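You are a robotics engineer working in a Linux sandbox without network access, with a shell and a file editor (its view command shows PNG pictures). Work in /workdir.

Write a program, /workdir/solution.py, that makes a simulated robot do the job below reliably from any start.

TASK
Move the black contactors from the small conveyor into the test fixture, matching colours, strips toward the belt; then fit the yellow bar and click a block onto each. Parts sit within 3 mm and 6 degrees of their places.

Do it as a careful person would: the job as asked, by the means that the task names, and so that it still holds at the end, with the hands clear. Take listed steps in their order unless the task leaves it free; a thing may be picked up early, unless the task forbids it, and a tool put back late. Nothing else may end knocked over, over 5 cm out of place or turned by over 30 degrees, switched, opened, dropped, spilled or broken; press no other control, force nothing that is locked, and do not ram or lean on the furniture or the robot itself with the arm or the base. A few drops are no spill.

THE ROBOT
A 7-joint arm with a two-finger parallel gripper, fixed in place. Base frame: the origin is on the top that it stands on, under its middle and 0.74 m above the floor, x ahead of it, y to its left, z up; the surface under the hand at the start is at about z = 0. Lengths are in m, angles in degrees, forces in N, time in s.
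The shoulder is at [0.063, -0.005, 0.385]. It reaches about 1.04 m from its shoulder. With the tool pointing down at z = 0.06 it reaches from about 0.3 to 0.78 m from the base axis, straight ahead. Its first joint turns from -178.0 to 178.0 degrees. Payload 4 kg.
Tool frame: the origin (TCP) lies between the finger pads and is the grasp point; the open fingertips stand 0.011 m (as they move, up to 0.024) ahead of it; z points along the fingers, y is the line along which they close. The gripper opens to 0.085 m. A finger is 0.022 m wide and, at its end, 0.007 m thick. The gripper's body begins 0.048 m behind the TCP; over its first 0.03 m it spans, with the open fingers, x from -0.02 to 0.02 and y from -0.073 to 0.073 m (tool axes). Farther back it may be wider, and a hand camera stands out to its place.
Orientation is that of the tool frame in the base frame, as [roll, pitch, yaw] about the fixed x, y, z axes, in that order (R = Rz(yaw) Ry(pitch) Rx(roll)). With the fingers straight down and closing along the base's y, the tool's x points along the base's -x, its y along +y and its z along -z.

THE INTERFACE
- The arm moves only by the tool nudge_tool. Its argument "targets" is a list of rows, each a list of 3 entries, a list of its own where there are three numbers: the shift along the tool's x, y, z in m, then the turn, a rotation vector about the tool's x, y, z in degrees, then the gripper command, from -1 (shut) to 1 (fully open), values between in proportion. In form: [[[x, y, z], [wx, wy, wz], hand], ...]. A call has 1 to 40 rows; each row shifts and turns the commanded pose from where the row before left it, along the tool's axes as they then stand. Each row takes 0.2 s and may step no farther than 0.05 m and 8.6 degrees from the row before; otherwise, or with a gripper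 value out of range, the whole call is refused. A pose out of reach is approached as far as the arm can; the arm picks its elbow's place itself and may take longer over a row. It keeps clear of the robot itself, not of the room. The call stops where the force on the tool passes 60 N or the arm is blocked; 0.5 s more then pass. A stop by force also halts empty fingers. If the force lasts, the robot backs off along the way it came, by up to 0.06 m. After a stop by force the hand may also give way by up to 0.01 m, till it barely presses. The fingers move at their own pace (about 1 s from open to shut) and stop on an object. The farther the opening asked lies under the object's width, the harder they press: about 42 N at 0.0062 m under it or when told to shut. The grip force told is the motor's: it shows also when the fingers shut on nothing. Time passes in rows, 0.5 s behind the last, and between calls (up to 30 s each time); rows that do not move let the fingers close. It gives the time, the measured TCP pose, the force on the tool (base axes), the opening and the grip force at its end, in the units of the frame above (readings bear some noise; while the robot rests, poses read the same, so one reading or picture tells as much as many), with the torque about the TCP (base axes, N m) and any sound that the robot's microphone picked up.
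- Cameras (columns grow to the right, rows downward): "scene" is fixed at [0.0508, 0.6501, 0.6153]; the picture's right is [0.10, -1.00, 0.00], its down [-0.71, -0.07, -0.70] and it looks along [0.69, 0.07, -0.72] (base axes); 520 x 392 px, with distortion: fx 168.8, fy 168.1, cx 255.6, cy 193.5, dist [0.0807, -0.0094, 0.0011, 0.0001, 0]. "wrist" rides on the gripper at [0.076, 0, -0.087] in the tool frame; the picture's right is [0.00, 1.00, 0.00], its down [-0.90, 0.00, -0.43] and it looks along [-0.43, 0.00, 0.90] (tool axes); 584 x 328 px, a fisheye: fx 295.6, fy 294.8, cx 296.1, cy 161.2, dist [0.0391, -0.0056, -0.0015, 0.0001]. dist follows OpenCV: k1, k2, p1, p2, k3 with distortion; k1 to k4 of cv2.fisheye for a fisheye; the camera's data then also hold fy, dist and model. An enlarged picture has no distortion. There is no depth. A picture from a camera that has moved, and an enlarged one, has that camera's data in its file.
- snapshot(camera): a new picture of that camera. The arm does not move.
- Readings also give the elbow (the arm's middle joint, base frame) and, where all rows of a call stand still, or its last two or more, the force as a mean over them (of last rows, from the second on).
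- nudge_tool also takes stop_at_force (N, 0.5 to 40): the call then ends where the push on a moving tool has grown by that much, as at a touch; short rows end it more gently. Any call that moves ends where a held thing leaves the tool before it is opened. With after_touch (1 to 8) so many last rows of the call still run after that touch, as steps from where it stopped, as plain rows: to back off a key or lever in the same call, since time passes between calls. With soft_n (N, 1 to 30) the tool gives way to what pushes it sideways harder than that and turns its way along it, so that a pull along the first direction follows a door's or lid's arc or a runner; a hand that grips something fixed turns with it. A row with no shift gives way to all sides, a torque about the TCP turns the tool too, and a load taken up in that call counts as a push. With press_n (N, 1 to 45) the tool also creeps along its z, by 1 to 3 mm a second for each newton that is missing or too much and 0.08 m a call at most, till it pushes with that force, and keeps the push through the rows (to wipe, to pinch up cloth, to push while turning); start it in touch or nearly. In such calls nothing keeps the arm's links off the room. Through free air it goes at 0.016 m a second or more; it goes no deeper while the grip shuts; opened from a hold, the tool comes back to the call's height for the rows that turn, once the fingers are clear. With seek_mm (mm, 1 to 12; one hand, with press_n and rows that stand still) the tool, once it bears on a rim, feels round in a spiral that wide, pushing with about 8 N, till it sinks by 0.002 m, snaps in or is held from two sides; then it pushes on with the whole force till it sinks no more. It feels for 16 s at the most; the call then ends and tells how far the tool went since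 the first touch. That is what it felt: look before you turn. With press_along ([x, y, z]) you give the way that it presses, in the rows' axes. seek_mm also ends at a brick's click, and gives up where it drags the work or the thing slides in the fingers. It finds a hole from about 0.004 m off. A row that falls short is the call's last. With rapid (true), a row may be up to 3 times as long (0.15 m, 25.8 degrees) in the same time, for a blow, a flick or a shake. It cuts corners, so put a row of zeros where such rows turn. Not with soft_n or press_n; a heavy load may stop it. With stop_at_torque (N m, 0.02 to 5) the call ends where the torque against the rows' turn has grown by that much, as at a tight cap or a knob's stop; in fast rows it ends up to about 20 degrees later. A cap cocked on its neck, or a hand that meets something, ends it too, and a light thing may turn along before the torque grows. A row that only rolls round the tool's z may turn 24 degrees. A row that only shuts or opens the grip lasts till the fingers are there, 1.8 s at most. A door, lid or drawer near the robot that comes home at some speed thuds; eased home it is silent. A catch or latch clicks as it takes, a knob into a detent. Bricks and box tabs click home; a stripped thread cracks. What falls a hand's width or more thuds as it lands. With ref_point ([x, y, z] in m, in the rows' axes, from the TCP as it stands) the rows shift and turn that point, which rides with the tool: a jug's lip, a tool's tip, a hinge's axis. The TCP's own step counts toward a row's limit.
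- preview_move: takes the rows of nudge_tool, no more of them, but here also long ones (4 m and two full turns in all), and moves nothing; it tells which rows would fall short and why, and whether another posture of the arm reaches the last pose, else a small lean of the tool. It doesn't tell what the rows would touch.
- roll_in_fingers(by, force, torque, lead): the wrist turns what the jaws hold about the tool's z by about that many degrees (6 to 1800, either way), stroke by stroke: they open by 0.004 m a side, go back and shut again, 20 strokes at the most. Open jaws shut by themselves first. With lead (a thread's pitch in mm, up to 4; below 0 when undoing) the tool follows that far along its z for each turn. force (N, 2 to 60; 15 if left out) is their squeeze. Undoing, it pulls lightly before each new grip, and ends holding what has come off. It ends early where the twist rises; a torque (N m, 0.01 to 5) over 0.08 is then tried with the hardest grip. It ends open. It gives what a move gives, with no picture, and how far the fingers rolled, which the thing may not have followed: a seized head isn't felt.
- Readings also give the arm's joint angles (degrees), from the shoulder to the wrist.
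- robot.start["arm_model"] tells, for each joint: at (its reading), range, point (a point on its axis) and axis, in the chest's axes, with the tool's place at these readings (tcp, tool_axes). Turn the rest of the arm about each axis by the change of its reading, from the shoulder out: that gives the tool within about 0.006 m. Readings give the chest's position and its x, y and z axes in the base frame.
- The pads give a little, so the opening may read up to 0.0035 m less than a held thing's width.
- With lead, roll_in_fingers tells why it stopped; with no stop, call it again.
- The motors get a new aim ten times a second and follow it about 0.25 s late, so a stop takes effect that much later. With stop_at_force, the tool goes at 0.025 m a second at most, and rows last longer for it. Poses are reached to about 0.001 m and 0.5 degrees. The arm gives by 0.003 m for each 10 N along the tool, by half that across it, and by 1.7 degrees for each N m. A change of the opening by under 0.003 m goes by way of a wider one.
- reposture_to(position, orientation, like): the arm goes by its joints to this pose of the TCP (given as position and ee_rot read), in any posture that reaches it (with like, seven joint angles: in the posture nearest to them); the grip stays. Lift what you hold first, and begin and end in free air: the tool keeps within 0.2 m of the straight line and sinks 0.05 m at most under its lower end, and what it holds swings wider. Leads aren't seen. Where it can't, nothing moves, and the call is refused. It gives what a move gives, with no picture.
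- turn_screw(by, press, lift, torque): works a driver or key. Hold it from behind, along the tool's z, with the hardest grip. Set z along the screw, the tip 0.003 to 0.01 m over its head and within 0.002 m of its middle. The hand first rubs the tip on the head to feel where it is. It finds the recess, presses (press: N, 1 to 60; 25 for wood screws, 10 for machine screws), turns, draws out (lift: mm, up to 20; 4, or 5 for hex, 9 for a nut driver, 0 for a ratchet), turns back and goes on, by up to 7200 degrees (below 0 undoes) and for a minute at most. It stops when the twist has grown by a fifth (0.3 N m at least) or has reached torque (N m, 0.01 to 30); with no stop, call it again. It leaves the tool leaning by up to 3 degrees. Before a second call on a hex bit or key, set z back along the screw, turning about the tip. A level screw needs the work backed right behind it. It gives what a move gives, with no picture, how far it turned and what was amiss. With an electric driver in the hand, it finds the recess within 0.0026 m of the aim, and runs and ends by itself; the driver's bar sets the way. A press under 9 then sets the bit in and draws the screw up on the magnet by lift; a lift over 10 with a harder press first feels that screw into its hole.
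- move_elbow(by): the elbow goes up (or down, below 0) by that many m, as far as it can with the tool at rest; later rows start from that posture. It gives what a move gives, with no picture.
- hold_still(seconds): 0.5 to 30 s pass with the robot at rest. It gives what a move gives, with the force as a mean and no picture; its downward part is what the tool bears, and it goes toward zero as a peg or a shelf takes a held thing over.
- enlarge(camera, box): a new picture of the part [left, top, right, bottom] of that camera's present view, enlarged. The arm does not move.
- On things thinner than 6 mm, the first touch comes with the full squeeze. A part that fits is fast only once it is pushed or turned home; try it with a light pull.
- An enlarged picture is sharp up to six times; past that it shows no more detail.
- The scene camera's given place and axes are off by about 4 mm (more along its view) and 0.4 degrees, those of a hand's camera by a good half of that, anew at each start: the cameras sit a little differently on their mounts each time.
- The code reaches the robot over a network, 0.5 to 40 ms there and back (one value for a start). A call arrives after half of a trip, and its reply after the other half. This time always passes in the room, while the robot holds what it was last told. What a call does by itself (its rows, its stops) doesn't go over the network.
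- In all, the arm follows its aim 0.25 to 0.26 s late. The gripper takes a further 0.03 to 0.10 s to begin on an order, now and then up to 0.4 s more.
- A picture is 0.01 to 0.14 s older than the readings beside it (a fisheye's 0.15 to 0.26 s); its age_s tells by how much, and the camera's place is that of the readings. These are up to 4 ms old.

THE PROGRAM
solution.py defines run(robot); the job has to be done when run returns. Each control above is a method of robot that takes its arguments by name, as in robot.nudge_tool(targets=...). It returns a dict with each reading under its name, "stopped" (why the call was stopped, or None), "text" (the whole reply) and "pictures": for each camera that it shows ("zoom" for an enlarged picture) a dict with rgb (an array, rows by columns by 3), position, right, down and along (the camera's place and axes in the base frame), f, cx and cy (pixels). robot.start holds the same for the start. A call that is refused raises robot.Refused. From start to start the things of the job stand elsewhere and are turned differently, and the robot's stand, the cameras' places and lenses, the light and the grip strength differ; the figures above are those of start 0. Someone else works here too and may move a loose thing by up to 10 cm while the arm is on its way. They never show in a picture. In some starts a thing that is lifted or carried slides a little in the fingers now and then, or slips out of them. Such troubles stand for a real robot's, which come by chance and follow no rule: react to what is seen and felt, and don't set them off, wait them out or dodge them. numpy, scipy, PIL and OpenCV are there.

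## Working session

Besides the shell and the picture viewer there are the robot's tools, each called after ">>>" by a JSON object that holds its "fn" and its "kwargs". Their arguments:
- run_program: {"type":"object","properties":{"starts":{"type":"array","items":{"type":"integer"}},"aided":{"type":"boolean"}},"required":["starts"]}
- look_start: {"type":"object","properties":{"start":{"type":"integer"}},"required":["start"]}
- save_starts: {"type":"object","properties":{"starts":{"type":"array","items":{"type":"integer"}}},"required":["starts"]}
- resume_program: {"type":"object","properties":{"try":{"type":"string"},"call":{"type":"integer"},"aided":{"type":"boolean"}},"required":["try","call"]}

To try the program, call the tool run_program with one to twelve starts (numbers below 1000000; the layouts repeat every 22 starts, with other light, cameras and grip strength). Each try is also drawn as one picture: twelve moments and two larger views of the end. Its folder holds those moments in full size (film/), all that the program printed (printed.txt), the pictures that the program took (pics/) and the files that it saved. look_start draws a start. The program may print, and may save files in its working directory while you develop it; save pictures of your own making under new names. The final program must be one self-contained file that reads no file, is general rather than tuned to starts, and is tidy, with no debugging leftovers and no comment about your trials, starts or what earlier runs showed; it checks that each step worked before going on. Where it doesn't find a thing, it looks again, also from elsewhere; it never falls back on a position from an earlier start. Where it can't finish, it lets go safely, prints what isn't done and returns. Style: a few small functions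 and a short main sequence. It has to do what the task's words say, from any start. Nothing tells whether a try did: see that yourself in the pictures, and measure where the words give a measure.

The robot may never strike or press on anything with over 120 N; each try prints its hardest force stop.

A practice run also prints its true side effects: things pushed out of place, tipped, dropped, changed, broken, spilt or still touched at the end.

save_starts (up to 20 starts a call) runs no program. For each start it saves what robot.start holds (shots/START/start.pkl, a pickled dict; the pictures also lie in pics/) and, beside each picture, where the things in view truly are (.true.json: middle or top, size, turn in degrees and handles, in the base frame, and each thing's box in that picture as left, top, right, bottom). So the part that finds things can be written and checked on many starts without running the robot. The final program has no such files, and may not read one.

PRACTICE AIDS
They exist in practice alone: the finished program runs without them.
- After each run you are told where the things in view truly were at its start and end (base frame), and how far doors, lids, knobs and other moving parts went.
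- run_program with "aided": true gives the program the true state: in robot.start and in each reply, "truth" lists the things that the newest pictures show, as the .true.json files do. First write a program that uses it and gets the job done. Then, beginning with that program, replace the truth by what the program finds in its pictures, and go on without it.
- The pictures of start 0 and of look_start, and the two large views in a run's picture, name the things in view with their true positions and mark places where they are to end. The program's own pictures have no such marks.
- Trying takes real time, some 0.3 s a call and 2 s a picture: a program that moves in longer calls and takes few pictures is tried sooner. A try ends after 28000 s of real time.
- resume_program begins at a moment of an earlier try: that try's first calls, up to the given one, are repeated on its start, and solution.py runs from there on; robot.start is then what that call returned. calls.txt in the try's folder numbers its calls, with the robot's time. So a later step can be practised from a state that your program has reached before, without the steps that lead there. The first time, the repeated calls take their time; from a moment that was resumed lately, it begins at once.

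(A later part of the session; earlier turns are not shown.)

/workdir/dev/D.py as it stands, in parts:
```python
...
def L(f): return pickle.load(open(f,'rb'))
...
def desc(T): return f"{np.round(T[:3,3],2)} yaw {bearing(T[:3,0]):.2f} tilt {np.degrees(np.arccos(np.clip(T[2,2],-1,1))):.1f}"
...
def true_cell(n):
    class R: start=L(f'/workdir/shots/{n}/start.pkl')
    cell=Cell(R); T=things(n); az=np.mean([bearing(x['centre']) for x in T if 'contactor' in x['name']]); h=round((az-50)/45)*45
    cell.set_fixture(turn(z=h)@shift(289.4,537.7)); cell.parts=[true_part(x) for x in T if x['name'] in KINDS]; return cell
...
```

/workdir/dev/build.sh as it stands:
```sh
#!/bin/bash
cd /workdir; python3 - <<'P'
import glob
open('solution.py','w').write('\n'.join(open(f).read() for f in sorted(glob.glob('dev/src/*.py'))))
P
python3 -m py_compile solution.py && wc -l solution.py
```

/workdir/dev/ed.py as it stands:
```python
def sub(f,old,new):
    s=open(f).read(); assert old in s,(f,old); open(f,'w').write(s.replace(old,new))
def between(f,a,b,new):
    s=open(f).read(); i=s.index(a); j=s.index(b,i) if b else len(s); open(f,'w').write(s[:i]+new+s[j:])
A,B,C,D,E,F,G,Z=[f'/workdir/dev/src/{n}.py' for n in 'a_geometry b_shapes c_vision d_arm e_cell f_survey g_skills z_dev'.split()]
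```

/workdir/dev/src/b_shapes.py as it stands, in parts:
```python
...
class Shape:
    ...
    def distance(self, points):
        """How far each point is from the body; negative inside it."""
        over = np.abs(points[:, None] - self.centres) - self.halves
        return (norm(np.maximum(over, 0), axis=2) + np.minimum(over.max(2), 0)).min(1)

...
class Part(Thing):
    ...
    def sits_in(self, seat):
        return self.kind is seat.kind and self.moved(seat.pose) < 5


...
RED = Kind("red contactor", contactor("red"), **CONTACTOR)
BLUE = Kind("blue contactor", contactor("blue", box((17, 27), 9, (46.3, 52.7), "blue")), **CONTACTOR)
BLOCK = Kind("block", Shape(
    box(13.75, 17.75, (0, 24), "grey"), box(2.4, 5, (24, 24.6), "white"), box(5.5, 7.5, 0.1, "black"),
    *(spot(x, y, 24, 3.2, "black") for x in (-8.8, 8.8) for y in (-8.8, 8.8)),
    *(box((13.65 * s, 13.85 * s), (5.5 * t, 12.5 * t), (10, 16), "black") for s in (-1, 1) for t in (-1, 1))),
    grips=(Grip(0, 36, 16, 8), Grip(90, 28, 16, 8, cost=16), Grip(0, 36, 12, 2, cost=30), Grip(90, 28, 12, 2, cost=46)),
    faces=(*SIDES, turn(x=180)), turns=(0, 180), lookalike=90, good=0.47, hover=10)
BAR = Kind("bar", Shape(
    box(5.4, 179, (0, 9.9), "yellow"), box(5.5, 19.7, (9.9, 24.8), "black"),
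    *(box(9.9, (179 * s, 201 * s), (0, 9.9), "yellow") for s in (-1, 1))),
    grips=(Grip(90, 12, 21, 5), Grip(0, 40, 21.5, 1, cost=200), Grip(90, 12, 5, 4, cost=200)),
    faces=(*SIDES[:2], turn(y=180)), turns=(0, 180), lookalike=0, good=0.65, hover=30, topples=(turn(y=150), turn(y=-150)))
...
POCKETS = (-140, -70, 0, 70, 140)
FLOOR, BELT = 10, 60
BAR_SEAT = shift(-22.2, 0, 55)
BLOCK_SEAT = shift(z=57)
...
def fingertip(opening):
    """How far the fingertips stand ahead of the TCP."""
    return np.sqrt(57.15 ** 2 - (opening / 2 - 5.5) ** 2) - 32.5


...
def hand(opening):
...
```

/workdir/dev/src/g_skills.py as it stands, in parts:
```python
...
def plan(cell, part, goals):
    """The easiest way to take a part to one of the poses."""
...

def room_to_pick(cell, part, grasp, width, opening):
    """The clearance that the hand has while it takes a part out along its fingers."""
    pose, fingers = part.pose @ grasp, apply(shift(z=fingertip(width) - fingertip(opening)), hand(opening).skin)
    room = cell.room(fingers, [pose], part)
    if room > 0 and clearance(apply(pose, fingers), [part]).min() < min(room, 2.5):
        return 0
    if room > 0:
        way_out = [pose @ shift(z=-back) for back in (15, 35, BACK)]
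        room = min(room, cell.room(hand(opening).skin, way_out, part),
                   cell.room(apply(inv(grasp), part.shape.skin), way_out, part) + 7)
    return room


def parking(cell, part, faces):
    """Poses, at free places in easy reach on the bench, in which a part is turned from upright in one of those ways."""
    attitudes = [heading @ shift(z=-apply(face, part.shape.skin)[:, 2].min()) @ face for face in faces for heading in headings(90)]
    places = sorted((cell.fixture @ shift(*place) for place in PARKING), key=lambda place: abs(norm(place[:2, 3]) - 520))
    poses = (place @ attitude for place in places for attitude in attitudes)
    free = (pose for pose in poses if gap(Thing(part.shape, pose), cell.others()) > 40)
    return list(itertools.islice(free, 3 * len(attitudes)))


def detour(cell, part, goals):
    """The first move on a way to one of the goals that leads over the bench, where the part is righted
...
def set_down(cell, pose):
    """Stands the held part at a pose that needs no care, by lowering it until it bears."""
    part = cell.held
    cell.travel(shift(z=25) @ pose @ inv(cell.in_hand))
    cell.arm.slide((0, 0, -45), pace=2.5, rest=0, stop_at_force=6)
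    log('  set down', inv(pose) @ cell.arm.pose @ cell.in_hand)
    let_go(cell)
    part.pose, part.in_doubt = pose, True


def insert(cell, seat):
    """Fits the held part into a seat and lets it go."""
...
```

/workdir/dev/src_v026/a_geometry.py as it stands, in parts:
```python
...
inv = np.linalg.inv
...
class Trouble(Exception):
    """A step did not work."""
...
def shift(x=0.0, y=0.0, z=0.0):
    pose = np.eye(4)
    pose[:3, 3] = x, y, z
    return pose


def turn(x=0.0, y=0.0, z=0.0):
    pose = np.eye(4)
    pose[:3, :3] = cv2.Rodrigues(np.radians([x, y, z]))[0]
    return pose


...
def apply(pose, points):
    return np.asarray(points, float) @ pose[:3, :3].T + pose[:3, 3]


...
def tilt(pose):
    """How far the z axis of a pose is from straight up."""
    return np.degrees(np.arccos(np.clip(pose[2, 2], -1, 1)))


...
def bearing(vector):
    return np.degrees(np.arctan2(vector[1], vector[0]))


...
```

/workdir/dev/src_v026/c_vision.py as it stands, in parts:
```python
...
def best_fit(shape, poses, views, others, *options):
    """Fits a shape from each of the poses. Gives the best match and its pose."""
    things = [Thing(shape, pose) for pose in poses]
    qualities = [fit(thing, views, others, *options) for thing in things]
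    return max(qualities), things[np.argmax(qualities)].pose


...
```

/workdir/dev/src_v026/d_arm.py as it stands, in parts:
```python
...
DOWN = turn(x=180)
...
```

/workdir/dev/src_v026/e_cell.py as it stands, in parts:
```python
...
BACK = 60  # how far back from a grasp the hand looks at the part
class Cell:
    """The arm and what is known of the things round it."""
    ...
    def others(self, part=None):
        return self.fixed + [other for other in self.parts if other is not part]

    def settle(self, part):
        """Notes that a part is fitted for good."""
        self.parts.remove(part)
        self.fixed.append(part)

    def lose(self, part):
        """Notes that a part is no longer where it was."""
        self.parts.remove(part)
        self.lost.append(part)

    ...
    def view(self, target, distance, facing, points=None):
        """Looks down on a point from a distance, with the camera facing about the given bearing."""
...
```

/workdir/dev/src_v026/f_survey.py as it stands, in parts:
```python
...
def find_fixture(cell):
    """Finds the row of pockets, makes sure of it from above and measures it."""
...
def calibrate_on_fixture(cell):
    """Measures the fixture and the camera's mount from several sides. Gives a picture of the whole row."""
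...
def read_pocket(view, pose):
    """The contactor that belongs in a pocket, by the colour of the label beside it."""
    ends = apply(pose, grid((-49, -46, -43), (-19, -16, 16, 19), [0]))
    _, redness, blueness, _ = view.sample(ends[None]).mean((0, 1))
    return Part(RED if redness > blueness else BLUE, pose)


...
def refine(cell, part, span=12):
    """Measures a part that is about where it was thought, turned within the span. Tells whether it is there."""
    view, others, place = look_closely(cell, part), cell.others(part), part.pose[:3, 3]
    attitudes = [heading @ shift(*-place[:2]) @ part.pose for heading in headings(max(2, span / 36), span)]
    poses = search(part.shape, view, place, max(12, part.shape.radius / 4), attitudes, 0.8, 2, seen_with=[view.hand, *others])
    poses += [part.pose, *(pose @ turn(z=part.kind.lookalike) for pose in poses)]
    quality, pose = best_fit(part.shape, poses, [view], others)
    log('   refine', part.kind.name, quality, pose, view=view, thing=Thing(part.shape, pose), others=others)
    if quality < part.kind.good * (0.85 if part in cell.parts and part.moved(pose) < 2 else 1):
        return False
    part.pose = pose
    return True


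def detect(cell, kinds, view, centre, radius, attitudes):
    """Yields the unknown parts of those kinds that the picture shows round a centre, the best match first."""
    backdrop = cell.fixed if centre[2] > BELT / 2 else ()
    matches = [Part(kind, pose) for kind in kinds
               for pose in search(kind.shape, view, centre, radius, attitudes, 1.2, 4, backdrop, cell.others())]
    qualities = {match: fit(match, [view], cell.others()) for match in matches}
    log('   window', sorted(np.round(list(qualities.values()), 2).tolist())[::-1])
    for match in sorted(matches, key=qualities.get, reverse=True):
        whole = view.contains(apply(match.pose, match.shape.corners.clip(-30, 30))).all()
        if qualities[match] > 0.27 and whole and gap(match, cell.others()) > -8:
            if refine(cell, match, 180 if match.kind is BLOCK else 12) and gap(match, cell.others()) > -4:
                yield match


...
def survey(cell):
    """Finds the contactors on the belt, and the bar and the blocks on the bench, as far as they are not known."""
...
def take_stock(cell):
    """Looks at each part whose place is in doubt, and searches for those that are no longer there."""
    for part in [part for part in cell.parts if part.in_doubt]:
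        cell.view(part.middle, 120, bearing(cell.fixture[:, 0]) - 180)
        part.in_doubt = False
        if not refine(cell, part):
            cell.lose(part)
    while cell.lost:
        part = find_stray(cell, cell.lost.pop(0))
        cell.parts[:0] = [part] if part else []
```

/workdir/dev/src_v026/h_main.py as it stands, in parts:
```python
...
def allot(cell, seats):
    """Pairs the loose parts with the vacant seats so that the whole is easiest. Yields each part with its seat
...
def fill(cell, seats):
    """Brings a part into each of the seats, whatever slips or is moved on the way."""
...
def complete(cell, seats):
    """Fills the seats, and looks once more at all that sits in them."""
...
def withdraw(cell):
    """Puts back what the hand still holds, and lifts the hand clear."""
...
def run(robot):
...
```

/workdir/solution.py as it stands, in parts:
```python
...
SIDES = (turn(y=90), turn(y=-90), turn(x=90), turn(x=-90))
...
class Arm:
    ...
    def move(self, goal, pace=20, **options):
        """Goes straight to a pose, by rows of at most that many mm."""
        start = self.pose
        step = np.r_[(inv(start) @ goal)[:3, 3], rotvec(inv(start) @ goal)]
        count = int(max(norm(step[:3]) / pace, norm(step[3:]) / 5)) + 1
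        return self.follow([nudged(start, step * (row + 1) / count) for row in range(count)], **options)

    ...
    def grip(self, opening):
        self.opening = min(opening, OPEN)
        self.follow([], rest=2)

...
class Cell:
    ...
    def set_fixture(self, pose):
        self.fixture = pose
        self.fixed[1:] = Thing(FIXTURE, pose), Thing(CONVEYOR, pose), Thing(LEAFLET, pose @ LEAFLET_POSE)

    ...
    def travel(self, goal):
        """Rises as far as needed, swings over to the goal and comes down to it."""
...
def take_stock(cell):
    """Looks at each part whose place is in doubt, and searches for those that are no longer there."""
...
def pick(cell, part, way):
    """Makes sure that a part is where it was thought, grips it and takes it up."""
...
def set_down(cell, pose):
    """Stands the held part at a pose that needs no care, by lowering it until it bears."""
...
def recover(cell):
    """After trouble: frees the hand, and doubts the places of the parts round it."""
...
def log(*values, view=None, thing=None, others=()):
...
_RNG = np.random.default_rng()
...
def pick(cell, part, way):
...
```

```bash
cd /workdir; cat > dev/e3.py <<'E'
import sys; sys.path.insert(0,'/workdir/dev')
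from ed import *
H='/workdir/dev/src/h_main.py'
between(G,"def room_to_pick(","def parking(",'''def room_to_pick(cell, part, grasp, width, opening):
    """The clearance that the hand has while it takes a part out along its fingers."""
    pose, fingers = part.pose @ grasp, apply(grasp @ shift(z=fingertip(width) - fingertip(opening)), hand(opening).skin)
    room = cell.room(fingers, [part.pose], part)
    if room <= 0 or part.shape.distance(fingers).min() < 2.5:
        return 0
    way_out = [pose @ shift(z=-back) for back in (15, 35, BACK)]
    return min(room, cell.room(hand(opening).skin, way_out, part),
               cell.room(apply(inv(grasp), part.shape.skin), way_out, part) + 7)


''')
sub(G,'''    part.pose, part.in_doubt = pose, True
''','''    part.pose, part.in_doubt = pose, True
    if all(abs(tilt(pose) - tilt(face)) > 10 for face in (turn(), *part.kind.faces)):
        cell.lose(part)
''')
sub(G,'''    """Stands the held part at a pose that needs no care, by lowering it until it bears."""''','''    """Lowers the held part at a pose that needs no care until it bears, and lets it go. A tipped part will roll."""''')
sub(F,'''    poses += [part.pose, *(pose @ turn(z=part.kind.lookalike) for pose in poses)]
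    quality, pose = best_fit(part.shape, poses, [view], others)
''','''    poses += [pose @ turn(z=part.kind.lookalike) for pose in poses]
    staying, moving = (best_fit(part.shape, starts, [view], others) for starts in ([part.pose], poses))
    quality, pose = staying if staying[0] > moving[0] - 0.02 else moving
''')
sub(E,'''        return self.fixed + [other for other in self.parts if other is not part]''','''        return [other for other in self.fixed + self.parts if other is not part]''')
sub(F,'''def detect(cell''','''def verify(cell, part):
    """Goes over a part and measures it. Tells whether it is there."""
    cell.view(part.middle, 120, bearing(cell.fixture[:, 0]) - 180)
    return refine(cell, part)


def detect(cell''')
sub(F,'''        cell.view(part.middle, 120, bearing(cell.fixture[:, 0]) - 180)
        part.in_doubt = False
        if not refine(cell, part):
            cell.lose(part)
''','''        part.in_doubt = not verify(cell, part)
        if part.in_doubt:
            cell.lose(part)
''')
E
python3 dev/e3.py; cat dev/src/h_main.py | sed -n 60,110p
```

```text
                survey(cell)
                for part in cell.parts:
                    part.in_doubt = True
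        except Trouble as trouble:
            print(f"Trying again: {trouble}.")
            log('TROUBLE', trouble, cell.arm.pose)
            troubled = True
    raise Trouble("not every place could be filled")


def complete(cell, seats):
    """Fills the seats, and looks once more at all that sits in them."""
    fill(cell, seats)
    seated = [part for part in cell.parts if any(part.sits_in(seat) for seat in seats)]
    for part in seated:
        part.in_doubt = True
    fill(cell, seats)
    for part in [part for part in cell.parts if any(part.sits_in(seat) for seat in seats)]:
        cell.settle(part)


def withdraw(cell):
    """Puts back what the hand still holds, and lifts the hand clear."""
    if cell.arm.holds:
        with contextlib.suppress(Trouble):
            set_down(cell, cell.held.pose)
    cell.arm.opening, cell.arm.holds = OPEN, None
    cell.arm.slide((0, 0, max(0, 220 - cell.arm.pose[2, 3])))


def run(robot):
    cell, steps = Cell(robot), ["loading the contactors", "fitting the bar", "clicking on the blocks"]
    try:
        find_fixture(cell)
        view = calibrate_on_fixture(cell)
        pockets = [read_pocket(view, cell.fixture @ shift(0, y, FLOOR)) for y in POCKETS]
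        survey(cell)
        for seats in pockets, [Part(BAR, cell.fixture @ BAR_SEAT)], [Part(BLOCK, pocket.pose @ BLOCK_SEAT) for pocket in pockets]:
            complete(cell, seats)
            print(f"Done: {steps.pop(0)}.")
    except (Trouble, robot.Refused) as trouble:
        print(f"Not done: {', '.join(steps)} ({trouble}).")
    withdraw(cell)
```

```bash
cd /workdir; cat > dev/e3.py <<'E'
import sys; sys.path.insert(0,'/workdir/dev')
from ed import *
H='/workdir/dev/src/h_main.py'
between(H,"def vacant(","def allot(",'''def occupant(cell, seat):
    """The part that is known to sit in a seat, or None."""
    return next((thing for thing in cell.others() if isinstance(thing, Part) and thing.sits_in(seat)), None)


def vacant(cell, seats):
    return [seat for seat in seats if not occupant(cell, seat)]


''')
between(H,"def complete(","def withdraw(",'''def complete(cell, seats):
    """Fills the seats, and looks once more at all that sits loosely in them."""
    fill(cell, seats)
    for seat in seats:
        occupant(cell, seat).in_doubt = True
    fill(cell, seats)
    for part in [occupant(cell, seat) for seat in seats]:
        if part in cell.parts:
            cell.settle(part)


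def inspect(cell, seats):
    """Makes sure that each of the seats still holds its part."""
    for seat in seats:
        if not verify(cell, occupant(cell, seat)) or not occupant(cell, seat):
            raise Trouble(f"a {seat.kind.name} is not seen in its place")


''')
between(H,"def run(",None,'''def run(robot):
    cell = Cell(robot)
    steps = ["loading the contactors", "fitting the bar", "clicking on the blocks", "the final check"]
    try:
        find_fixture(cell)
        view = calibrate_on_fixture(cell)
        pockets = [read_pocket(view, cell.fixture @ shift(0, y, FLOOR)) for y in POCKETS]
        posts = [Part(BAR, cell.fixture @ BAR_SEAT)]
        tops = [Part(BLOCK, pocket.pose @ BLOCK_SEAT) for pocket in pockets]
        survey(cell)
        for seats in pockets, posts, tops:
            complete(cell, seats)
            print(f"Done: {steps.pop(0)}.")
        inspect(cell, posts + tops)
        print(f"Done: {steps.pop(0)}.")
    except (Trouble, robot.Refused) as trouble:
        print(f"Not done: {', '.join(steps)} ({trouble}).")
    withdraw(cell)
''')
E
python3 dev/e3.py; cat > dev/t48.py <<'E'
from D import *
import types
for n in map(int,sys.argv[1:]):
    cell=true_cell(n); fx=cell.fixture
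    cs=[p for p in cell.parts if p.kind in (RED,BLUE)]
    for p,y in zip(cs,POCKETS): p.pose=fx@shift(0,y,FLOOR); cell.settle(p)
    part=[p for p in cell.parts if p.kind is BAR][0]
    goals=[fx@BAR_SEAT]
    for name,pose in (('120',shift(-59,6,17.8)@turn(z=3)@turn(y=-120)),('side-',shift(-83,0,9.9)@turn(z=1)@turn(y=-90)),('side+',shift(-95,0,9.9)@turn(z=1)@turn(y=90)),('inv',shift(-83,-4,24.8)@turn(z=1)@turn(y=180)),
                      ('plate',shift(-48,0,10.3)@turn(z=0)),('plate side',shift(-45,0,20)@turn(y=-90)),('tops',shift(-8,10,72)@turn(z=3))):
        part.pose=fx@pose; out=[]
        for k in range(5):
            t0=time.time(); way=plan(cell,part,goals if tilt(part.pose)<50 else [])
            if way.cost<np.inf: out.append('seat c%.0f w%d'%(way.cost,way.width)); break
            way=detour(cell,part,goals)
            if way.cost==np.inf: out.append('STUCK(%.0fs)'%(time.time()-t0)); break
            l0=tilt(part.pose@way.grasp@DOWN); l1=tilt(way.goal@way.grasp@DOWN)
            part.pose=way.goal; out.append('%s t%.0f c%.0f w%d lean %.0f>%.0f (%.0fs)'%(apply(inv(fx),part.middle)[:2].round(),tilt(part.pose),way.cost,way.width,l0,l1,time.time()-t0))
            if round(tilt(part.pose))==150:
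                s=np.sign((inv(part.pose)@[0,0,1,0])[0]); P=part.pose@turn(y=s*60); 
                if abs(tilt(P)-90)>1: P=part.pose@turn(y=-s*60)
                P[2,3]=9.9; part.pose=P
        print(n,name,' > '.join(out),flush=True)
E
export OMP_NUM_THREADS=1; (python3 dev/t48.py 0 > /tmp/o0 2>&1 &  python3 dev/t48.py 1 > /tmp/o1 2>&1; wait); cat /tmp/o0 /tmp/o1
```

```text
0 120 [-272.  -20.] t90 c279 w40 lean 5>25 (19s) > [-200.  -20.] t0 c329 w40 lean 40>50 (8s) > seat c46 w12
0 side- [-260.  -20.] t0 c332 w40 lean 40>50 (7s) > seat c46 w12
0 side+ [-272.  -20.] t90 c325 w40 lean 25>25 (18s) > [-200.  -20.] t0 c329 w40 lean 40>50 (7s) > seat c46 w12
0 inv [-266.  -20.] t150 c230 w12 lean 0>30 (30s) > [-200.  -20.] t0 c329 w40 lean 40>50 (7s) > seat c46 w12
0 plate seat c202 w40
0 plate side [-260.  -20.] t0 c291 w40 lean 40>50 (6s) > seat c46 w12
0 tops seat c46 w12
1 120 [-272.  -20.] t90 c279 w40 lean 5>25 (23s) > [ 160. -380.] t0 c329 w40 lean 40>50 (7s) > seat c46 w12
1 side- [-260.  -20.] t0 c329 w40 lean 40>50 (6s) > seat c46 w12
1 side+ [-272.  -20.] t90 c274 w40 lean 0>0 (19s) > [ 160. -380.] t0 c329 w40 lean 40>50 (9s) > seat c46 w12
1 inv [-266.  -20.] t150 c230 w12 lean 0>30 (36s) > [ 160. -380.] t0 c329 w40 lean 40>50 (7s) > seat c46 w12
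1 plate seat c202 w40
1 plate side [-260.  -20.] t0 c290 w40 lean 50>40 (7s) > seat c46 w12
1 tops seat c46 w12
```

```bash
cd /workdir; sed -i "s/^_P_DROP = .*/_P_DROP = {'red contactor': 0, 'blue contactor': 0, 'bar': 0, 'block': 0}/" dev/src/z_dev.py; cat > dev/resume.py <<'E'
"""python3 dev/resume.py RUN sNNN [stages] : dev build that goes on from the state dumped in sNNN.pkl"""
from D import *
import subprocess
run,name=sys.argv[1:3]; upto=sys.argv[3] if len(sys.argv)>3 else 'all'
s=L(f'/workdir/runs/{run}/{name}.pkl'); lens,pose,tcp=s['views'][0]
state=dict(fixture=s['fixture'].tolist(),camera=(inv(tcp)@pose).tolist(),kind=s['kind'],centre=s['centre'].tolist(),others=[(n,p.tolist()) for n,p in s['others'] if n.islower()])
subprocess.run(['bash','/workdir/dev/build.sh'])
open('/workdir/solution.py','a').write(f'''

_S = {state!r}
def _run(robot):
    robot.start = robot.snapshot(camera='wrist')
    cell = Cell(robot); cell.arm.camera = np.array(_S['camera']); cell.set_fixture(np.array(_S['fixture']))
    K = {{k.name: k for k in (RED, BLUE, BLOCK, BAR)}}
    cell.parts = [Part(K[n], np.array(p)) for n, p in _S['others']]
    cell.lost = [Part(K[_S['kind']], shift(*_S['centre'][:2], 0))]
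    pockets = [Part(k, cell.fixture @ shift(0, y, FLOOR)) for k, y in zip((BLUE, RED, RED, BLUE, RED), POCKETS)]
    posts = [Part(BAR, cell.fixture @ BAR_SEAT)]; tops = [Part(BLOCK, p.pose @ BLOCK_SEAT) for p in pockets]
    for seat in pockets + posts + tops:
        if occupant(cell, seat) and not vacant(cell, pockets): cell.settle(occupant(cell, seat))
    try:
        for seats in [pockets, posts, tops][:{2 if upto=='bar' else 3}]:
            complete(cell, seats); print('stage done')
        inspect(cell, posts + tops * {upto!='bar'}); print('checked')
    except Trouble as t:
        print('NOT DONE', t)
    withdraw(cell)
''')
print([(n,apply(inv(s['fixture']),p[:3,3]).round().tolist()) for n,p in s['others'] if n.islower()])
E
python3 dev/resume.py 026_start73 s176; python3 -m py_compile solution.py
```

```text
1406 solution.py
[('red contactor', [-1.0, 1.0, 10.0]), ('blue contactor', [-0.0, -140.0, 10.0]), ('red contactor', [0.0, 141.0, 10.0]), ('blue contactor', [-1.0, 70.0, 10.0]), ('red contactor', [-0.0, -70.0, 10.0]), ('block', [-71.0, -286.0, 0.0]), ('block', [-129.0, -211.0, 0.0]), ('block', [-189.0, -227.0, 0.0]), ('block', [-65.0, -347.0, 0.0]), ('block', [96.0, -316.0, 0.0])]
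```

>>> {"fn": "resume_program", "kwargs": {"try": "026_start73", "call": 170, "aided": true}}

```text
start 73: the program ran to its end; ended at 464 s after 1 calls; force stops 0; side effects: none; picture: runs/027_start73/film.png
truly, at the start (base frame, m): low volt contactor middle [0.42, 0.341, 0.091], turned -89.0 degrees; mini contactor middle [0.42, 0.407, 0.091], turned -82.0 degrees; low volt contactor middle [0.417, 0.502, 0.091], turned 90.0 degrees; mini contactor middle [0.417, 0.606, 0.091], turned -89.0 degrees; mini contactor middle [0.421, 0.685, 0.091], turned 82.0 degrees; clamping bar middle [0.169, 0.577, 0.013], turned -92.0 degrees; auxiliary block middle [0.161, 0.327, 0.012], turned -54.0 degrees; auxiliary block middle [0.101, 0.311, 0.012], turned -104.0 degrees; auxiliary block middle [0.22, 0.252, 0.012], turned -25.0 degrees; auxiliary block middle [0.225, 0.191, 0.012], turned -108.0 degrees; auxiliary block middle [0.387, 0.222, 0.012], turned -100.0 degrees; leaflet middle [0.587, 0.518, 0.243], turned -91.0 degrees
truly, at the end (base frame, m): low volt contactor middle [0.29, 0.398, 0.041], turned -90.0 degrees; mini contactor middle [0.29, 0.538, 0.041], turned -90.0 degrees; low volt contactor middle [0.29, 0.608, 0.041], turned -91.0 degrees; mini contactor middle [0.29, 0.678, 0.041], turned -90.0 degrees; mini contactor middle [0.29, 0.468, 0.046], turned -90.0 degrees; clamping bar middle [0.169, 0.577, 0.013], turned -92.0 degrees; auxiliary block middle [0.161, 0.327, 0.012], turned -54.0 degrees; auxiliary block middle [0.101, 0.311, 0.012], turned -104.0 degrees; auxiliary block middle [0.22, 0.252, 0.012], turned -25.0 degrees; auxiliary block middle [0.225, 0.191, 0.012], turned -108.0 degrees; auxiliary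 block middle [0.387, 0.222, 0.012], turned -100.0 degrees; leaflet middle [0.587, 0.518, 0.243], turned -91.0 degrees
t); _STATE['cell'] = self
    ~~~~~^^^^^^^^^^^^^
  File "solution.py", line 709, in __init__
    self.arm = Arm(robot)
               ~~~^^^^^^^
  File "solution.py", line 638, in __init__
    self.read(robot.start)
    ~~~~~~~~~^^^^^^^^^^^^^
  File "solution.py", line 645, in read
    self.reading, self.gap, self.pose = reply, 1000 * reply["finger_gap"], shift(*1000 * np.asarray(reply["position"]))
                                                      ~~~~~^^^^^^^^^^^^^^
KeyError: 'finger_gap'
```

```bash
cd /workdir; cat > dev/barloop.py <<'E'


def _run(robot):
    cell = Cell(robot)
    find_fixture(cell)
    view = calibrate_on_fixture(cell)
    pockets = [read_pocket(view, cell.fixture @ shift(0, y, FLOOR)) for y in POCKETS]
    posts = [Part(BAR, cell.fixture @ BAR_SEAT)]
    survey(cell)
    try:
        complete(cell, pockets)
        for k in range(4):
            complete(cell, posts); print('bar fitted', k)
            bar = occupant(cell, posts[0]); cell.fixed.remove(bar); cell.parts.append(bar)
            lean = _RNG.choice([0, -30, 30, -35, 35])
            goal = cell.fixture @ shift(_RNG.uniform(-130, -50) if lean else _RNG.uniform(-70, -25), _RNG.uniform(-10, 10), _RNG.uniform(85, 110)) @ turn(z=_RNG.uniform(-3, 3)) @ turn(y=lean)
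            try:
                pick(cell, bar, plan(cell, bar, [goal]))
                if tilt(cell.in_hand @ DOWN) < 60 and (inv(goal) @ cell.arm.pose @ cell.in_hand)[0, 0] < 0:
                    goal = goal @ turn(z=180)
                cell.travel(goal @ inv(cell.in_hand))
                log('INJECT', 'bar', lean, inv(cell.fixture) @ goal)
                cell.arm.holds = None; cell.arm.grip(30); cell.arm.earlier = cell.arm.pose
                log('TROUBLE', 'dropped', cell.arm.pose)
            except Trouble as t:
                log('TROUBLE', t, cell.arm.pose)
            recover(cell)
        complete(cell, posts); inspect(cell, posts); print('all done')
    except Trouble as t:
        print('NOT DONE', t)
    withdraw(cell)
E
bash dev/build.sh; cat dev/barloop.py >> solution.py; python3 -m py_compile solution.py
```

```text
1406 solution.py
```

>>> {"fn": "run_program", "kwargs": {"starts": [73,68], "aided": true}}

```text
start 73: the program ran to its end; ended at 1020 s after 336 calls; force stops 0; side effects: none; picture: runs/028_start73/film.png
truly, at the start (base frame, m): low volt contactor middle [0.42, 0.341, 0.091], turned -89.0 degrees; mini contactor middle [0.42, 0.407, 0.091], turned -82.0 degrees; low volt contactor middle [0.417, 0.502, 0.091], turned 90.0 degrees; mini contactor middle [0.417, 0.606, 0.091], turned -89.0 degrees; mini contactor middle [0.421, 0.685, 0.091], turned 82.0 degrees; clamping bar middle [0.169, 0.577, 0.013], turned -92.0 degrees; auxiliary block middle [0.161, 0.327, 0.012], turned -54.0 degrees; auxiliary block middle [0.101, 0.311, 0.012], turned -104.0 degrees; auxiliary block middle [0.22, 0.252, 0.012], turned -25.0 degrees; auxiliary block middle [0.225, 0.191, 0.012], turned -108.0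 degrees; auxiliary block middle [0.387, 0.222, 0.012], turned -100.0 degrees; leaflet middle [0.587, 0.518, 0.243], turned -91.0 degrees
truly, at the end (base frame, m): low volt contactor middle [0.29, 0.398, 0.041], turned -90.0 degrees; mini contactor middle [0.29, 0.538, 0.041], turned -90.0 degrees; low volt contactor middle [0.29, 0.608, 0.041], turned -90.0 degrees; mini contactor middle [0.29, 0.678, 0.041], turned -90.0 degrees; mini contactor middle [0.29, 0.468, 0.041], turned -90.0 degrees; clamping bar middle [0.268, 0.539, 0.067], turned 90.0 degrees; auxiliary block middle [0.161, 0.327, 0.012], turned -54.0 degrees; auxiliary block middle [0.101, 0.311, 0.012], turned -104.0 degrees; auxiliary block middle [0.22, 0.252, 0.012], turned -25.0 degrees; auxiliary block middle [0.225, 0.191, 0.012], turned -108.0 degrees; auxiliary block middle [0.387, 0.222, 0.012], turned -100.0 degrees; leaflet middle [0.587, 0.518, 0.243], turned -91.0 degrees
bar fitted 0
bar fitted 1
bar fitted 2
bar fitted 3
all done

start 68: the program ran to its end; ended at 1120 s after 368 calls; force stops 0; side effects: none; picture: runs/028_start68/film.png
truly, at the start (base frame, m): low volt contactor middle [0.538, -0.056, 0.091], turned -134.0 degrees; mini contactor middle [0.593, -0.002, 0.091], turned -129.0 degrees; low volt contactor middle [0.649, 0.056, 0.091], turned 39.0 degrees; mini contactor middle [0.712, 0.118, 0.091], turned -134.0 degrees; mini contactor middle [0.772, 0.18, 0.091], turned 47.0 degrees; clamping bar middle [0.499, 0.236, 0.013], turned -135.0 degrees; auxiliary block middle [0.332, 0.143, 0.012], turned -122.0 degrees; auxiliary block middle [0.224, 0.038, 0.012], turned -125.0 degrees; auxiliary block middle [0.402, -0.03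, 0.012], turned -76.0 degrees; auxiliary block middle [0.369, 0.03, 0.012], turned -132.0 degrees; auxiliary block middle [0.344, -0.11, 0.012], turned -133.0 degrees; leaflet middle [0.788, -0.037, 0.243], turned -134.0 degrees
truly, at the end (base frame, m): low volt contactor middle [0.635, 0.225, 0.041], turned -135.0 degrees; mini contactor middle [0.536, 0.126, 0.041], turned -135.0 degrees; low volt contactor middle [0.487, 0.077, 0.041], turned -135.0 degrees; mini contactor middle [0.685, 0.274, 0.041], turned -135.0 degrees; mini contactor middle [0.586, 0.176, 0.041], turned -135.0 degrees; clamping bar middle [0.571, 0.191, 0.067], turned -135.0 degrees; auxiliary block middle [0.322, 0.152, 0.012], turned -136.0 degrees; auxiliary block middle [0.224, 0.038, 0.012], turned -125.0 degrees; auxiliary block middle [0.402, -0.03, 0.012], turned -76.0 degrees; auxiliary block middle [0.369, 0.03, 0.012], turned -132.0 degrees; auxiliary block middle [0.344, -0.11, 0.012], turned -133.0 degrees; leaflet middle [0.788, -0.037, 0.243], turned -134.0 degrees
bar fitted 0
bar fitted 1
bar fitted 2
bar fitted 3
all done
```

```bash
cd /workdir; python3 dev/rec.py 028_start73 028_start68 | cut -c1-170
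```

```text
== 028_start73
c166 INJECT bar 30 <-83.4 2.5 103.3 | -0.4 30.0 1.4>
c167 !! dropped 
   true [(clam [-81 1 13] 0)]
   c173 [-77 3 58] 3 F q0.81 g15 d1 t0/0.3
   c179 [-81 2 13] 3 N q0.78 g15 d1 t0/0.3
   c179 plan bar cost 48 w12/24 lean 0>0 to <-22.2 0.0 55.0 gap 10.90
c207 INJECT bar 0 <-26.5 -1.2 85.1 | 0.0 0.0 1.6>
c208 !! dropped 
   true [(clam [-56 -3 47] 13)]
   c214 [-26 0 58] 3 F q0.74 g-2 d1 t13/9.8
   c220 [-55 -3 48] 3 N q0.76 g-2 d1 t13/11.6
   c220 plan bar cost 59 w12/24 lean 12>0 to <-22.2 0.0 55.0 gap 11.40
c245 INJECT bar -35 <-63.0 8.0 95.1 | 53.5 1.1 -169.6>
c246 !! dropped 
   true [(clam [-89 4 10] 90)]
   c252 [-72 7 58] 3 F q0.79 g8 d0 t90/91.2
   c258 [-89 4 10] 3 N q0.81 g8 d1 t90/93.8
   c258 plan bar cost 344 w40/46 lean 49>45 to <-260.0 -20.0 0.0 gap 39.90
   c268 set down <0.6 -0.8 0.5 | -0.0 0.0 -0.2>
   c274 plan bar cost 48 w12/24 lean 0>0 to <-22.2 0.0 55.0 gap 11.00
c298 INJECT bar 30 <-75.4 -5.6 101.8 | 45.9 -1.2 171.2>
c299 !! dropped 
   true [(clam [-75 -8 13] 0)]
   c305 [-68 -7 58] 3 F q0.78 g0 d2 t0/0.6
   c311 [-75 -7 14] 3 N q0.78 g1 d2 t0/0.8
   c311 plan bar cost 56 w12/18 lean 1>0 to <-22.2 0.0 55.0 gap 10.80
== 028_start68
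c172 INJECT bar -30 <-57.3 -4.5 92.4 | 0.7 -30.0 2.6>
c173 !! dropped 
   true [(clam [-80 -8 10] 90)]
   c179 [-64 -6 58] 3 F q0.86 g3 d2 t90/87.1
   c185 [-80 -9 12] 3 N q0.84 g2 d1 t90/94.2
   c185 plan bar cost 344 w40/46 lean 49>45 to <-260.0 -20.0 0.0 gap 40.10
   c195 set down <-0.4 -2.0 0.8 | 0.1 -0.3 0.1>
   c201 plan bar cost 56 w12/18 lean 0>0 to <-22.2 0.0 55.0 gap 10.60
c229 INJECT bar -30 <-118.4 -7.9 96.9 | -0.5 -30.0 -1.9>
c230 !! dropped 
   true [(clam [-145 -7 10] 90) (auxi [-170 -203 12] 0)]
   c236 [-126 -8 58] 3 F q0.90 g-5 d1 t90/91.7
   c242 [-144 -8 10] 3 N q0.86 g-5 d1 t90/92.0
   c242 plan bar cost 267 w40/46 lean 8>10 to <-260.0 -20.0 9.9 gap 40.00
   c251 set down <-0.6 2.1 -0.0 | 0.1 0.0 0.1>
   c256 plan bar cost 329 w40/52 lean 40>50 to <-140.0 100.0 0.0 gap 39.90
   c264 set down <0.3 -0.6 0.4 | 0.0 -0.2 0.2>
   c269 plan bar cost 56 w12/18 lean 0>0 to <-22.2 0.0 55.0 gap 11.30
c294 INJECT bar 30 <-83.9 -5.1 91.2 | -46.3 -0.5 -172.8>
c295 !! dropped 
   true [(clam [-84 -6 13] 0) (auxi [-170 -203 12] 0)]
   c301 [-79 -6 58] 3 F q0.90 g19 d2 t0/0.1
   c307 [-84 -6 11] 3 N q0.81 g19 d2 t0/0.1
   c307 plan bar cost 56 w12/18 lean 0>0 to <-22.2 0.0 55.0 gap 10.80
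c333 INJECT bar 30 <-100.9 -4.0 87.0 | 46.2 -0.7 172.3>
c334 !! dropped 
   true [(clam [-99 -4 13] 0) (auxi [-170 -203 12] 0)]
   c340 [-93 -3 58] 3 F q0.91 g28 d0 t0/0.4
   c346 [-99 -4 13] 3 N q0.82 g28 d0 t0/0.4
   c346 plan bar cost 56 w12/18 lean 0>0 to <-22.2 0.0 55.0 gap 10.60
```

```bash
cd /workdir; cat > dev/barflip.py <<'E'


def _run(robot):
    cell = Cell(robot)
    find_fixture(cell)
    view = calibrate_on_fixture(cell)
    posts = [Part(BAR, cell.fixture @ BAR_SEAT)]
    survey(cell)
    try:
        for k in range(2):
            bar = [p for p in cell.others() if isinstance(p, Part) and p.kind is BAR][0]
            if bar in cell.fixed:
                cell.fixed.remove(bar); cell.parts.append(bar)
            way = plan(cell, bar, parking(cell, bar, SIDES[:2])); pick(cell, bar, way); set_down(cell, way.goal); take_stock(cell)
            bar = [p for p in cell.parts if p.kind is BAR][0]
            x = _RNG.uniform(-140, -85)
            way = plan(cell, bar, [cell.fixture @ shift(x, 0, 24.8 + 9) @ turn(z=z) @ turn(y=180) for z in (3, 0, -3)]); pick(cell, bar, way)
            cell.travel(way.goal @ inv(cell.in_hand))
            log('INJECT', 'bar', inv(cell.fixture) @ way.goal)
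            cell.arm.holds = None; cell.arm.grip(55); cell.arm.earlier = cell.arm.pose
            cell.arm.move(cell.arm.pose @ shift(z=-50))
            log('TROUBLE', 'dropped', cell.arm.pose)
            recover(cell)
            complete(cell, posts); print('bar fitted', k)
        inspect(cell, posts); print('all done')
    except Trouble as t:
        print('NOT DONE', t)
    withdraw(cell)
E
bash dev/build.sh; cat dev/barflip.py >> solution.py; python3 -m py_compile solution.py
```

```text
1406 solution.py
```

>>> {"fn": "run_program", "kwargs": {"starts": [71,68], "aided": true}}

```text
start 71: the program ran to its end; ended at 174 s after 66 calls; force stops 0; side effects: none; picture: runs/029_start71/film.png
truly, at the start (base frame, m): low volt contactor middle [0.421, 0.336, 0.091], turned -82.0 degrees; mini contactor middle [0.421, 0.423, 0.091], turned -88.0 degrees; low volt contactor middle [0.42, 0.505, 0.091], turned 91.0 degrees; mini contactor middle [0.416, 0.57, 0.091], turned -90.0 degrees; mini contactor middle [0.417, 0.701, 0.091], turned 93.0 degrees; clamping bar middle [0.149, 0.537, 0.013], turned -85.0 degrees; auxiliary block middle [0.185, 0.285, 0.012], turned -74.0 degrees; auxiliary block middle [0.211, 0.224, 0.012], turned -117.0 degrees; auxiliary block middle [0.291, 0.276, 0.012], turned -39.0 degrees; auxiliary block middle [0.364, 0.262, 0.012], turned -88.0 degrees; auxiliary block middle [0.446, 0.196, 0.012], turned -80.0 degrees; leaflet middle [0.584, 0.534, 0.243], turned -90.0 degrees
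truly, at the end (base frame, m): low volt contactor middle [0.421, 0.336, 0.091], turned -82.0 degrees; mini contactor middle [0.421, 0.423, 0.091], turned -88.0 degrees; low volt contactor middle [0.42, 0.505, 0.091], turned 91.0 degrees; mini contactor middle [0.416, 0.57, 0.091], turned -90.0 degrees; mini contactor middle [0.417, 0.701, 0.091], turned 93.0 degrees; clamping bar middle [0.043, 0.638, 0.01], turned -90.0 degrees; auxiliary block middle [0.185, 0.285, 0.012], turned -74.0 degrees; auxiliary block middle [0.211, 0.224, 0.012], turned -117.0 degrees; auxiliary block middle [0.291, 0.276, 0.012], turned -39.0 degrees; auxiliary block middle [0.364, 0.262, 0.012], turned -88.0 degrees; auxiliary block middle [0.446, 0.196, 0.012], turned -80.0 degrees
tion.py", line 1067, in pick
    log('  plan', part.kind.name, way.cost, way.width, way.opening, tilt(part.pose @ way.grasp @ DOWN), posture(part.pose @ way.grasp)[5], tilt(way.goal @ way.grasp @ DOWN), posture(way.goal @ way.grasp)[5], inv(cell.fixture) @ way.goal)
                                                                         ~~~~~~~~~~^~~~~~~~~~~
ValueError: matmul: Input operand 1 does not have enough dimensions (has 0, gufunc core with signature (n?,k),(k,m?)->(n?,m?) requires 1)

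start 68: the program ran to its end; ended at 132 s after 54 calls; force stops 0; side effects: none; picture: runs/029_start68/film.png
truly, at the start (base frame, m): low volt contactor middle [0.538, -0.056, 0.091], turned -134.0 degrees; mini contactor middle [0.593, -0.002, 0.091], turned -129.0 degrees; low volt contactor middle [0.649, 0.056, 0.091], turned 39.0 degrees; mini contactor middle [0.712, 0.118, 0.091], turned -134.0 degrees; mini contactor middle [0.772, 0.18, 0.091], turned 47.0 degrees; clamping bar middle [0.499, 0.236, 0.013], turned -135.0 degrees; auxiliary block middle [0.332, 0.143, 0.012], turned -122.0 degrees; auxiliary block middle [0.224, 0.038, 0.012], turned -125.0 degrees; auxiliary block middle [0.402, -0.03, 0.012], turned -76.0 degrees; auxiliary block middle [0.369, 0.03, 0.012], turned -132.0 degrees; auxiliary block middle [0.344, -0.11, 0.012], turned -133.0 degrees; leaflet middle [0.788, -0.037, 0.243], turned -134.0 degrees
truly, at the end (base frame, m): mini contactor middle [0.772, 0.18, 0.091], turned 47.0 degrees; clamping bar middle [0.464, 0.439, 0.01], turned 45.0 degrees; auxiliary block middle [0.332, 0.143, 0.012], turned -123.0 degrees; auxiliary block middle [0.224, 0.038, 0.012], turned -125.0 degrees; auxiliary block middle [0.402, -0.03, 0.012], turned -76.0 degrees; auxiliary block middle [0.369, 0.03, 0.012], turned -132.0 degrees; auxiliary block middle [0.344, -0.11, 0.012], turned -133.0 degrees
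tion.py", line 1067, in pick
    log('  plan', part.kind.name, way.cost, way.width, way.opening, tilt(part.pose @ way.grasp @ DOWN), posture(part.pose @ way.grasp)[5], tilt(way.goal @ way.grasp @ DOWN), posture(way.goal @ way.grasp)[5], inv(cell.fixture) @ way.goal)
                                                                         ~~~~~~~~~~^~~~~~~~~~~
ValueError: matmul: Input operand 1 does not have enough dimensions (has 0, gufunc core with signature (n?,k),(k,m?)->(n?,m?) requires 1)
```

```bash
cd /workdir; python3 dev/rec.py 029_start71 029_start68 | cut -c1-170
```

```text
== 029_start71
c66 t189 Traceback (most recent call last):
File "solution.py", line 1403, in run
File "solution.py", line 1423, in _run
File "solution.py", line 1355, in pick
File "solution.py", line 1067, in pick
ValueError: matmul: Input operand 1 does not have enough dimensions (has 0, gufunc core with signature (n?,k),(k,m?)->(n?,m?) requires 1)
== 029_start68
c54 t155 Traceback (most recent call last):
File "solution.py", line 1403, in run
File "solution.py", line 1423, in _run
File "solution.py", line 1355, in pick
File "solution.py", line 1067, in pick
ValueError: matmul: Input operand 1 does not have enough dimensions (has 0, gufunc core with signature (n?,k),(k,m?)->(n?,m?) requires 1)
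```

```bash
cd /workdir; cat > dev/t49.py <<'E'
from D import *
cell=true_cell(5); fx=cell.fixture
bar=[p for p in cell.parts if p.kind is BAR][0]
way=plan(cell,bar,parking(cell,bar,SIDES[:2])); print('side',way.cost,desc(inv(fx)@way.goal)); 
for s in (90,-90):
  bar.pose=fx@shift(-200,0,9.9)@turn(y=s)
  for h in (3,9,15):
    for t in (180,172):
        w=plan(cell,bar,[fx@shift(-130,0,24.8+h)@turn(y=np.sign(s)*t)]); print(s,h,t,w.cost, None if w.grasp is None else (tilt(bar.pose@w.grasp@DOWN).round(),tilt(w.goal@w.grasp@DOWN).round()))
E
OMP_NUM_THREADS=1 python3 dev/t49.py
```

```text
side 324.12990558965987 [-260.   -20.     9.9] yaw -180.00 tilt 90.0
90 3 180 inf None
90 3 172 inf None
90 9 180 inf None
90 9 172 368.46957332047543 (np.float64(50.0), np.float64(32.0))
90 15 180 351.2385041521718 (np.float64(50.0), np.float64(40.0))
90 15 172 332.0 (np.float64(50.0), np.float64(32.0))
-90 3 180 inf None
-90 3 172 inf None
-90 9 180 inf None
-90 9 172 368.46957332047543 (np.float64(50.0), np.float64(32.0))
-90 15 180 351.23850415217174 (np.float64(50.0), np.float64(40.0))
-90 15 172 332.0 (np.float64(50.0), np.float64(32.0))
```

```bash
cd /workdir; sed -i 's/24.8 + 9)/24.8 + 15)/; s/^            log(.INJECT., .bar., inv(cell.fixture) @ way.goal)/            cell.arm.slide((0, 0, -4), pace=2)\n&/' dev/barflip.py; bash dev/build.sh; cat dev/barflip.py >> solution.py; python3 -m py_compile solution.py
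```

```text
1406 solution.py
```

>>> {"fn": "run_program", "kwargs": {"starts": [71,68], "aided": true}}

```text
start 71: the program ran to its end; ended at 428 s after 134 calls; force stops 0; side effects: none; picture: runs/030_start71/film.png
truly, at the start (base frame, m): low volt contactor middle [0.421, 0.336, 0.091], turned -82.0 degrees; mini contactor middle [0.421, 0.423, 0.091], turned -88.0 degrees; low volt contactor middle [0.42, 0.505, 0.091], turned 91.0 degrees; mini contactor middle [0.416, 0.57, 0.091], turned -90.0 degrees; mini contactor middle [0.417, 0.701, 0.091], turned 93.0 degrees; clamping bar middle [0.149, 0.537, 0.013], turned -85.0 degrees; auxiliary block middle [0.185, 0.285, 0.012], turned -74.0 degrees; auxiliary block middle [0.211, 0.224, 0.012], turned -117.0 degrees; auxiliary block middle [0.291, 0.276, 0.012], turned -39.0 degrees; auxiliary block middle [0.364, 0.262, 0.012], turned -88.0 degrees; auxiliary block middle [0.446, 0.196, 0.012], turned -80.0 degrees; leaflet middle [0.584, 0.534, 0.243], turned -90.0 degrees
truly, at the end (base frame, m): low volt contactor middle [0.421, 0.336, 0.091], turned -82.0 degrees; mini contactor middle [0.421, 0.423, 0.091], turned -88.0 degrees; low volt contactor middle [0.42, 0.505, 0.091], turned 91.0 degrees; mini contactor middle [0.416, 0.57, 0.091], turned -90.0 degrees; mini contactor middle [0.417, 0.701, 0.091], turned 93.0 degrees; clamping bar middle [0.079, 0.525, 0.01], turned -88.0 degrees; auxiliary block middle [0.185, 0.285, 0.012], turned -74.0 degrees; auxiliary block middle [0.211, 0.224, 0.012], turned -117.0 degrees; auxiliary block middle [0.291, 0.276, 0.012], turned -39.0 degrees; auxiliary block middle [0.364, 0.262, 0.012], turned -88.0 degrees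; auxiliary block middle [0.446, 0.196, 0.012], turned -80.0 degrees
bar fitted 0
NOT DONE a part slipped out of the fingers

start 68: the program ran to its end; ended at 531 s after 153 calls; force stops 0; side effects: none; picture: runs/030_start68/film.png
truly, at the start (base frame, m): low volt contactor middle [0.538, -0.056, 0.091], turned -134.0 degrees; mini contactor middle [0.593, -0.002, 0.091], turned -129.0 degrees; low volt contactor middle [0.649, 0.056, 0.091], turned 39.0 degrees; mini contactor middle [0.712, 0.118, 0.091], turned -134.0 degrees; mini contactor middle [0.772, 0.18, 0.091], turned 47.0 degrees; clamping bar middle [0.499, 0.236, 0.013], turned -135.0 degrees; auxiliary block middle [0.332, 0.143, 0.012], turned -122.0 degrees; auxiliary block middle [0.224, 0.038, 0.012], turned -125.0 degrees; auxiliary block middle [0.402, -0.03, 0.012], turned -76.0 degrees; auxiliary block middle [0.369, 0.03, 0.012], turned -132.0 degrees; auxiliary block middle [0.344, -0.11, 0.012], turned -133.0 degrees; leaflet middle [0.788, -0.037, 0.243], turned -134.0 degrees
truly, at the end (base frame, m): low volt contactor middle [0.538, -0.056, 0.091], turned -134.0 degrees; mini contactor middle [0.593, -0.002, 0.091], turned -129.0 degrees; low volt contactor middle [0.649, 0.056, 0.091], turned 39.0 degrees; mini contactor middle [0.712, 0.118, 0.091], turned -134.0 degrees; mini contactor middle [0.772, 0.18, 0.091], turned 47.0 degrees; clamping bar middle [0.571, 0.191, 0.067], turned -135.0 degrees; auxiliary block middle [0.332, 0.143, 0.012], turned -122.0 degrees; auxiliary block middle [0.224, 0.038, 0.012], turned -125.0 degrees; auxiliary block middle [0.402, -0.03, 0.012], turned -76.0 degrees; auxiliary block middle [0.369,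 0.03, 0.012], turned -132.0 degrees; auxiliary block middle [0.344, -0.11, 0.012], turned -133.0 degrees; leaflet middle [0.788, -0.037, 0.243], turned -134.0 degrees
bar fitted 0
bar fitted 1
all done
```

```bash
cd /workdir; python3 dev/rec.py 030_start71 030_start68 | cut -c1-170
```

```text
== 030_start71
c75 INJECT bar <-119.8 0.0 39.8 | 179.9 -4.7 0.0>
c77 !! dropped 
   true [(clam [-76 -3 13] 0)]
   c84 [-119 -0 58] 3 F q0.86 g2 d0 t0/1.1
   c90 [-77 -3 13] 3 N q0.79 g2 d1 t0/0.4
   c90 plan bar cost 4 w12/24 lean 0>0 to <-22.2 0.0 55.0 gap 10.90
== 030_start68
c63 INJECT bar <-137.2 -0.0 39.8 | 179.9 -4.7 0.0>
c65 !! dropped 
   true [(clam [-97 -3 13] 0)]
   c71 [-137 -1 58] 3 F q0.87 g20 d1 t0/1.3
   c77 [-97 -4 13] 3 N q0.85 g21 d1 t0/1.7
   c77 plan bar cost 2 w12/24 lean 2>0 to <-22.2 0.0 55.0 gap 11.30
c117 INJECT bar <-107.1 0.0 39.8 | 179.9 -4.7 0.0>
c119 !! dropped 
   true [(clam [-71 -2 13] 0)]
   c125 [-107 -0 58] 3 F q0.90 g4 d0 t0/1.2
   c131 [-71 -2 13] 3 N q0.80 g4 d1 t0/0.6
   c131 plan bar cost 8 w12/24 lean 1>0 to <-22.2 0.0 55.0 gap 10.70
```

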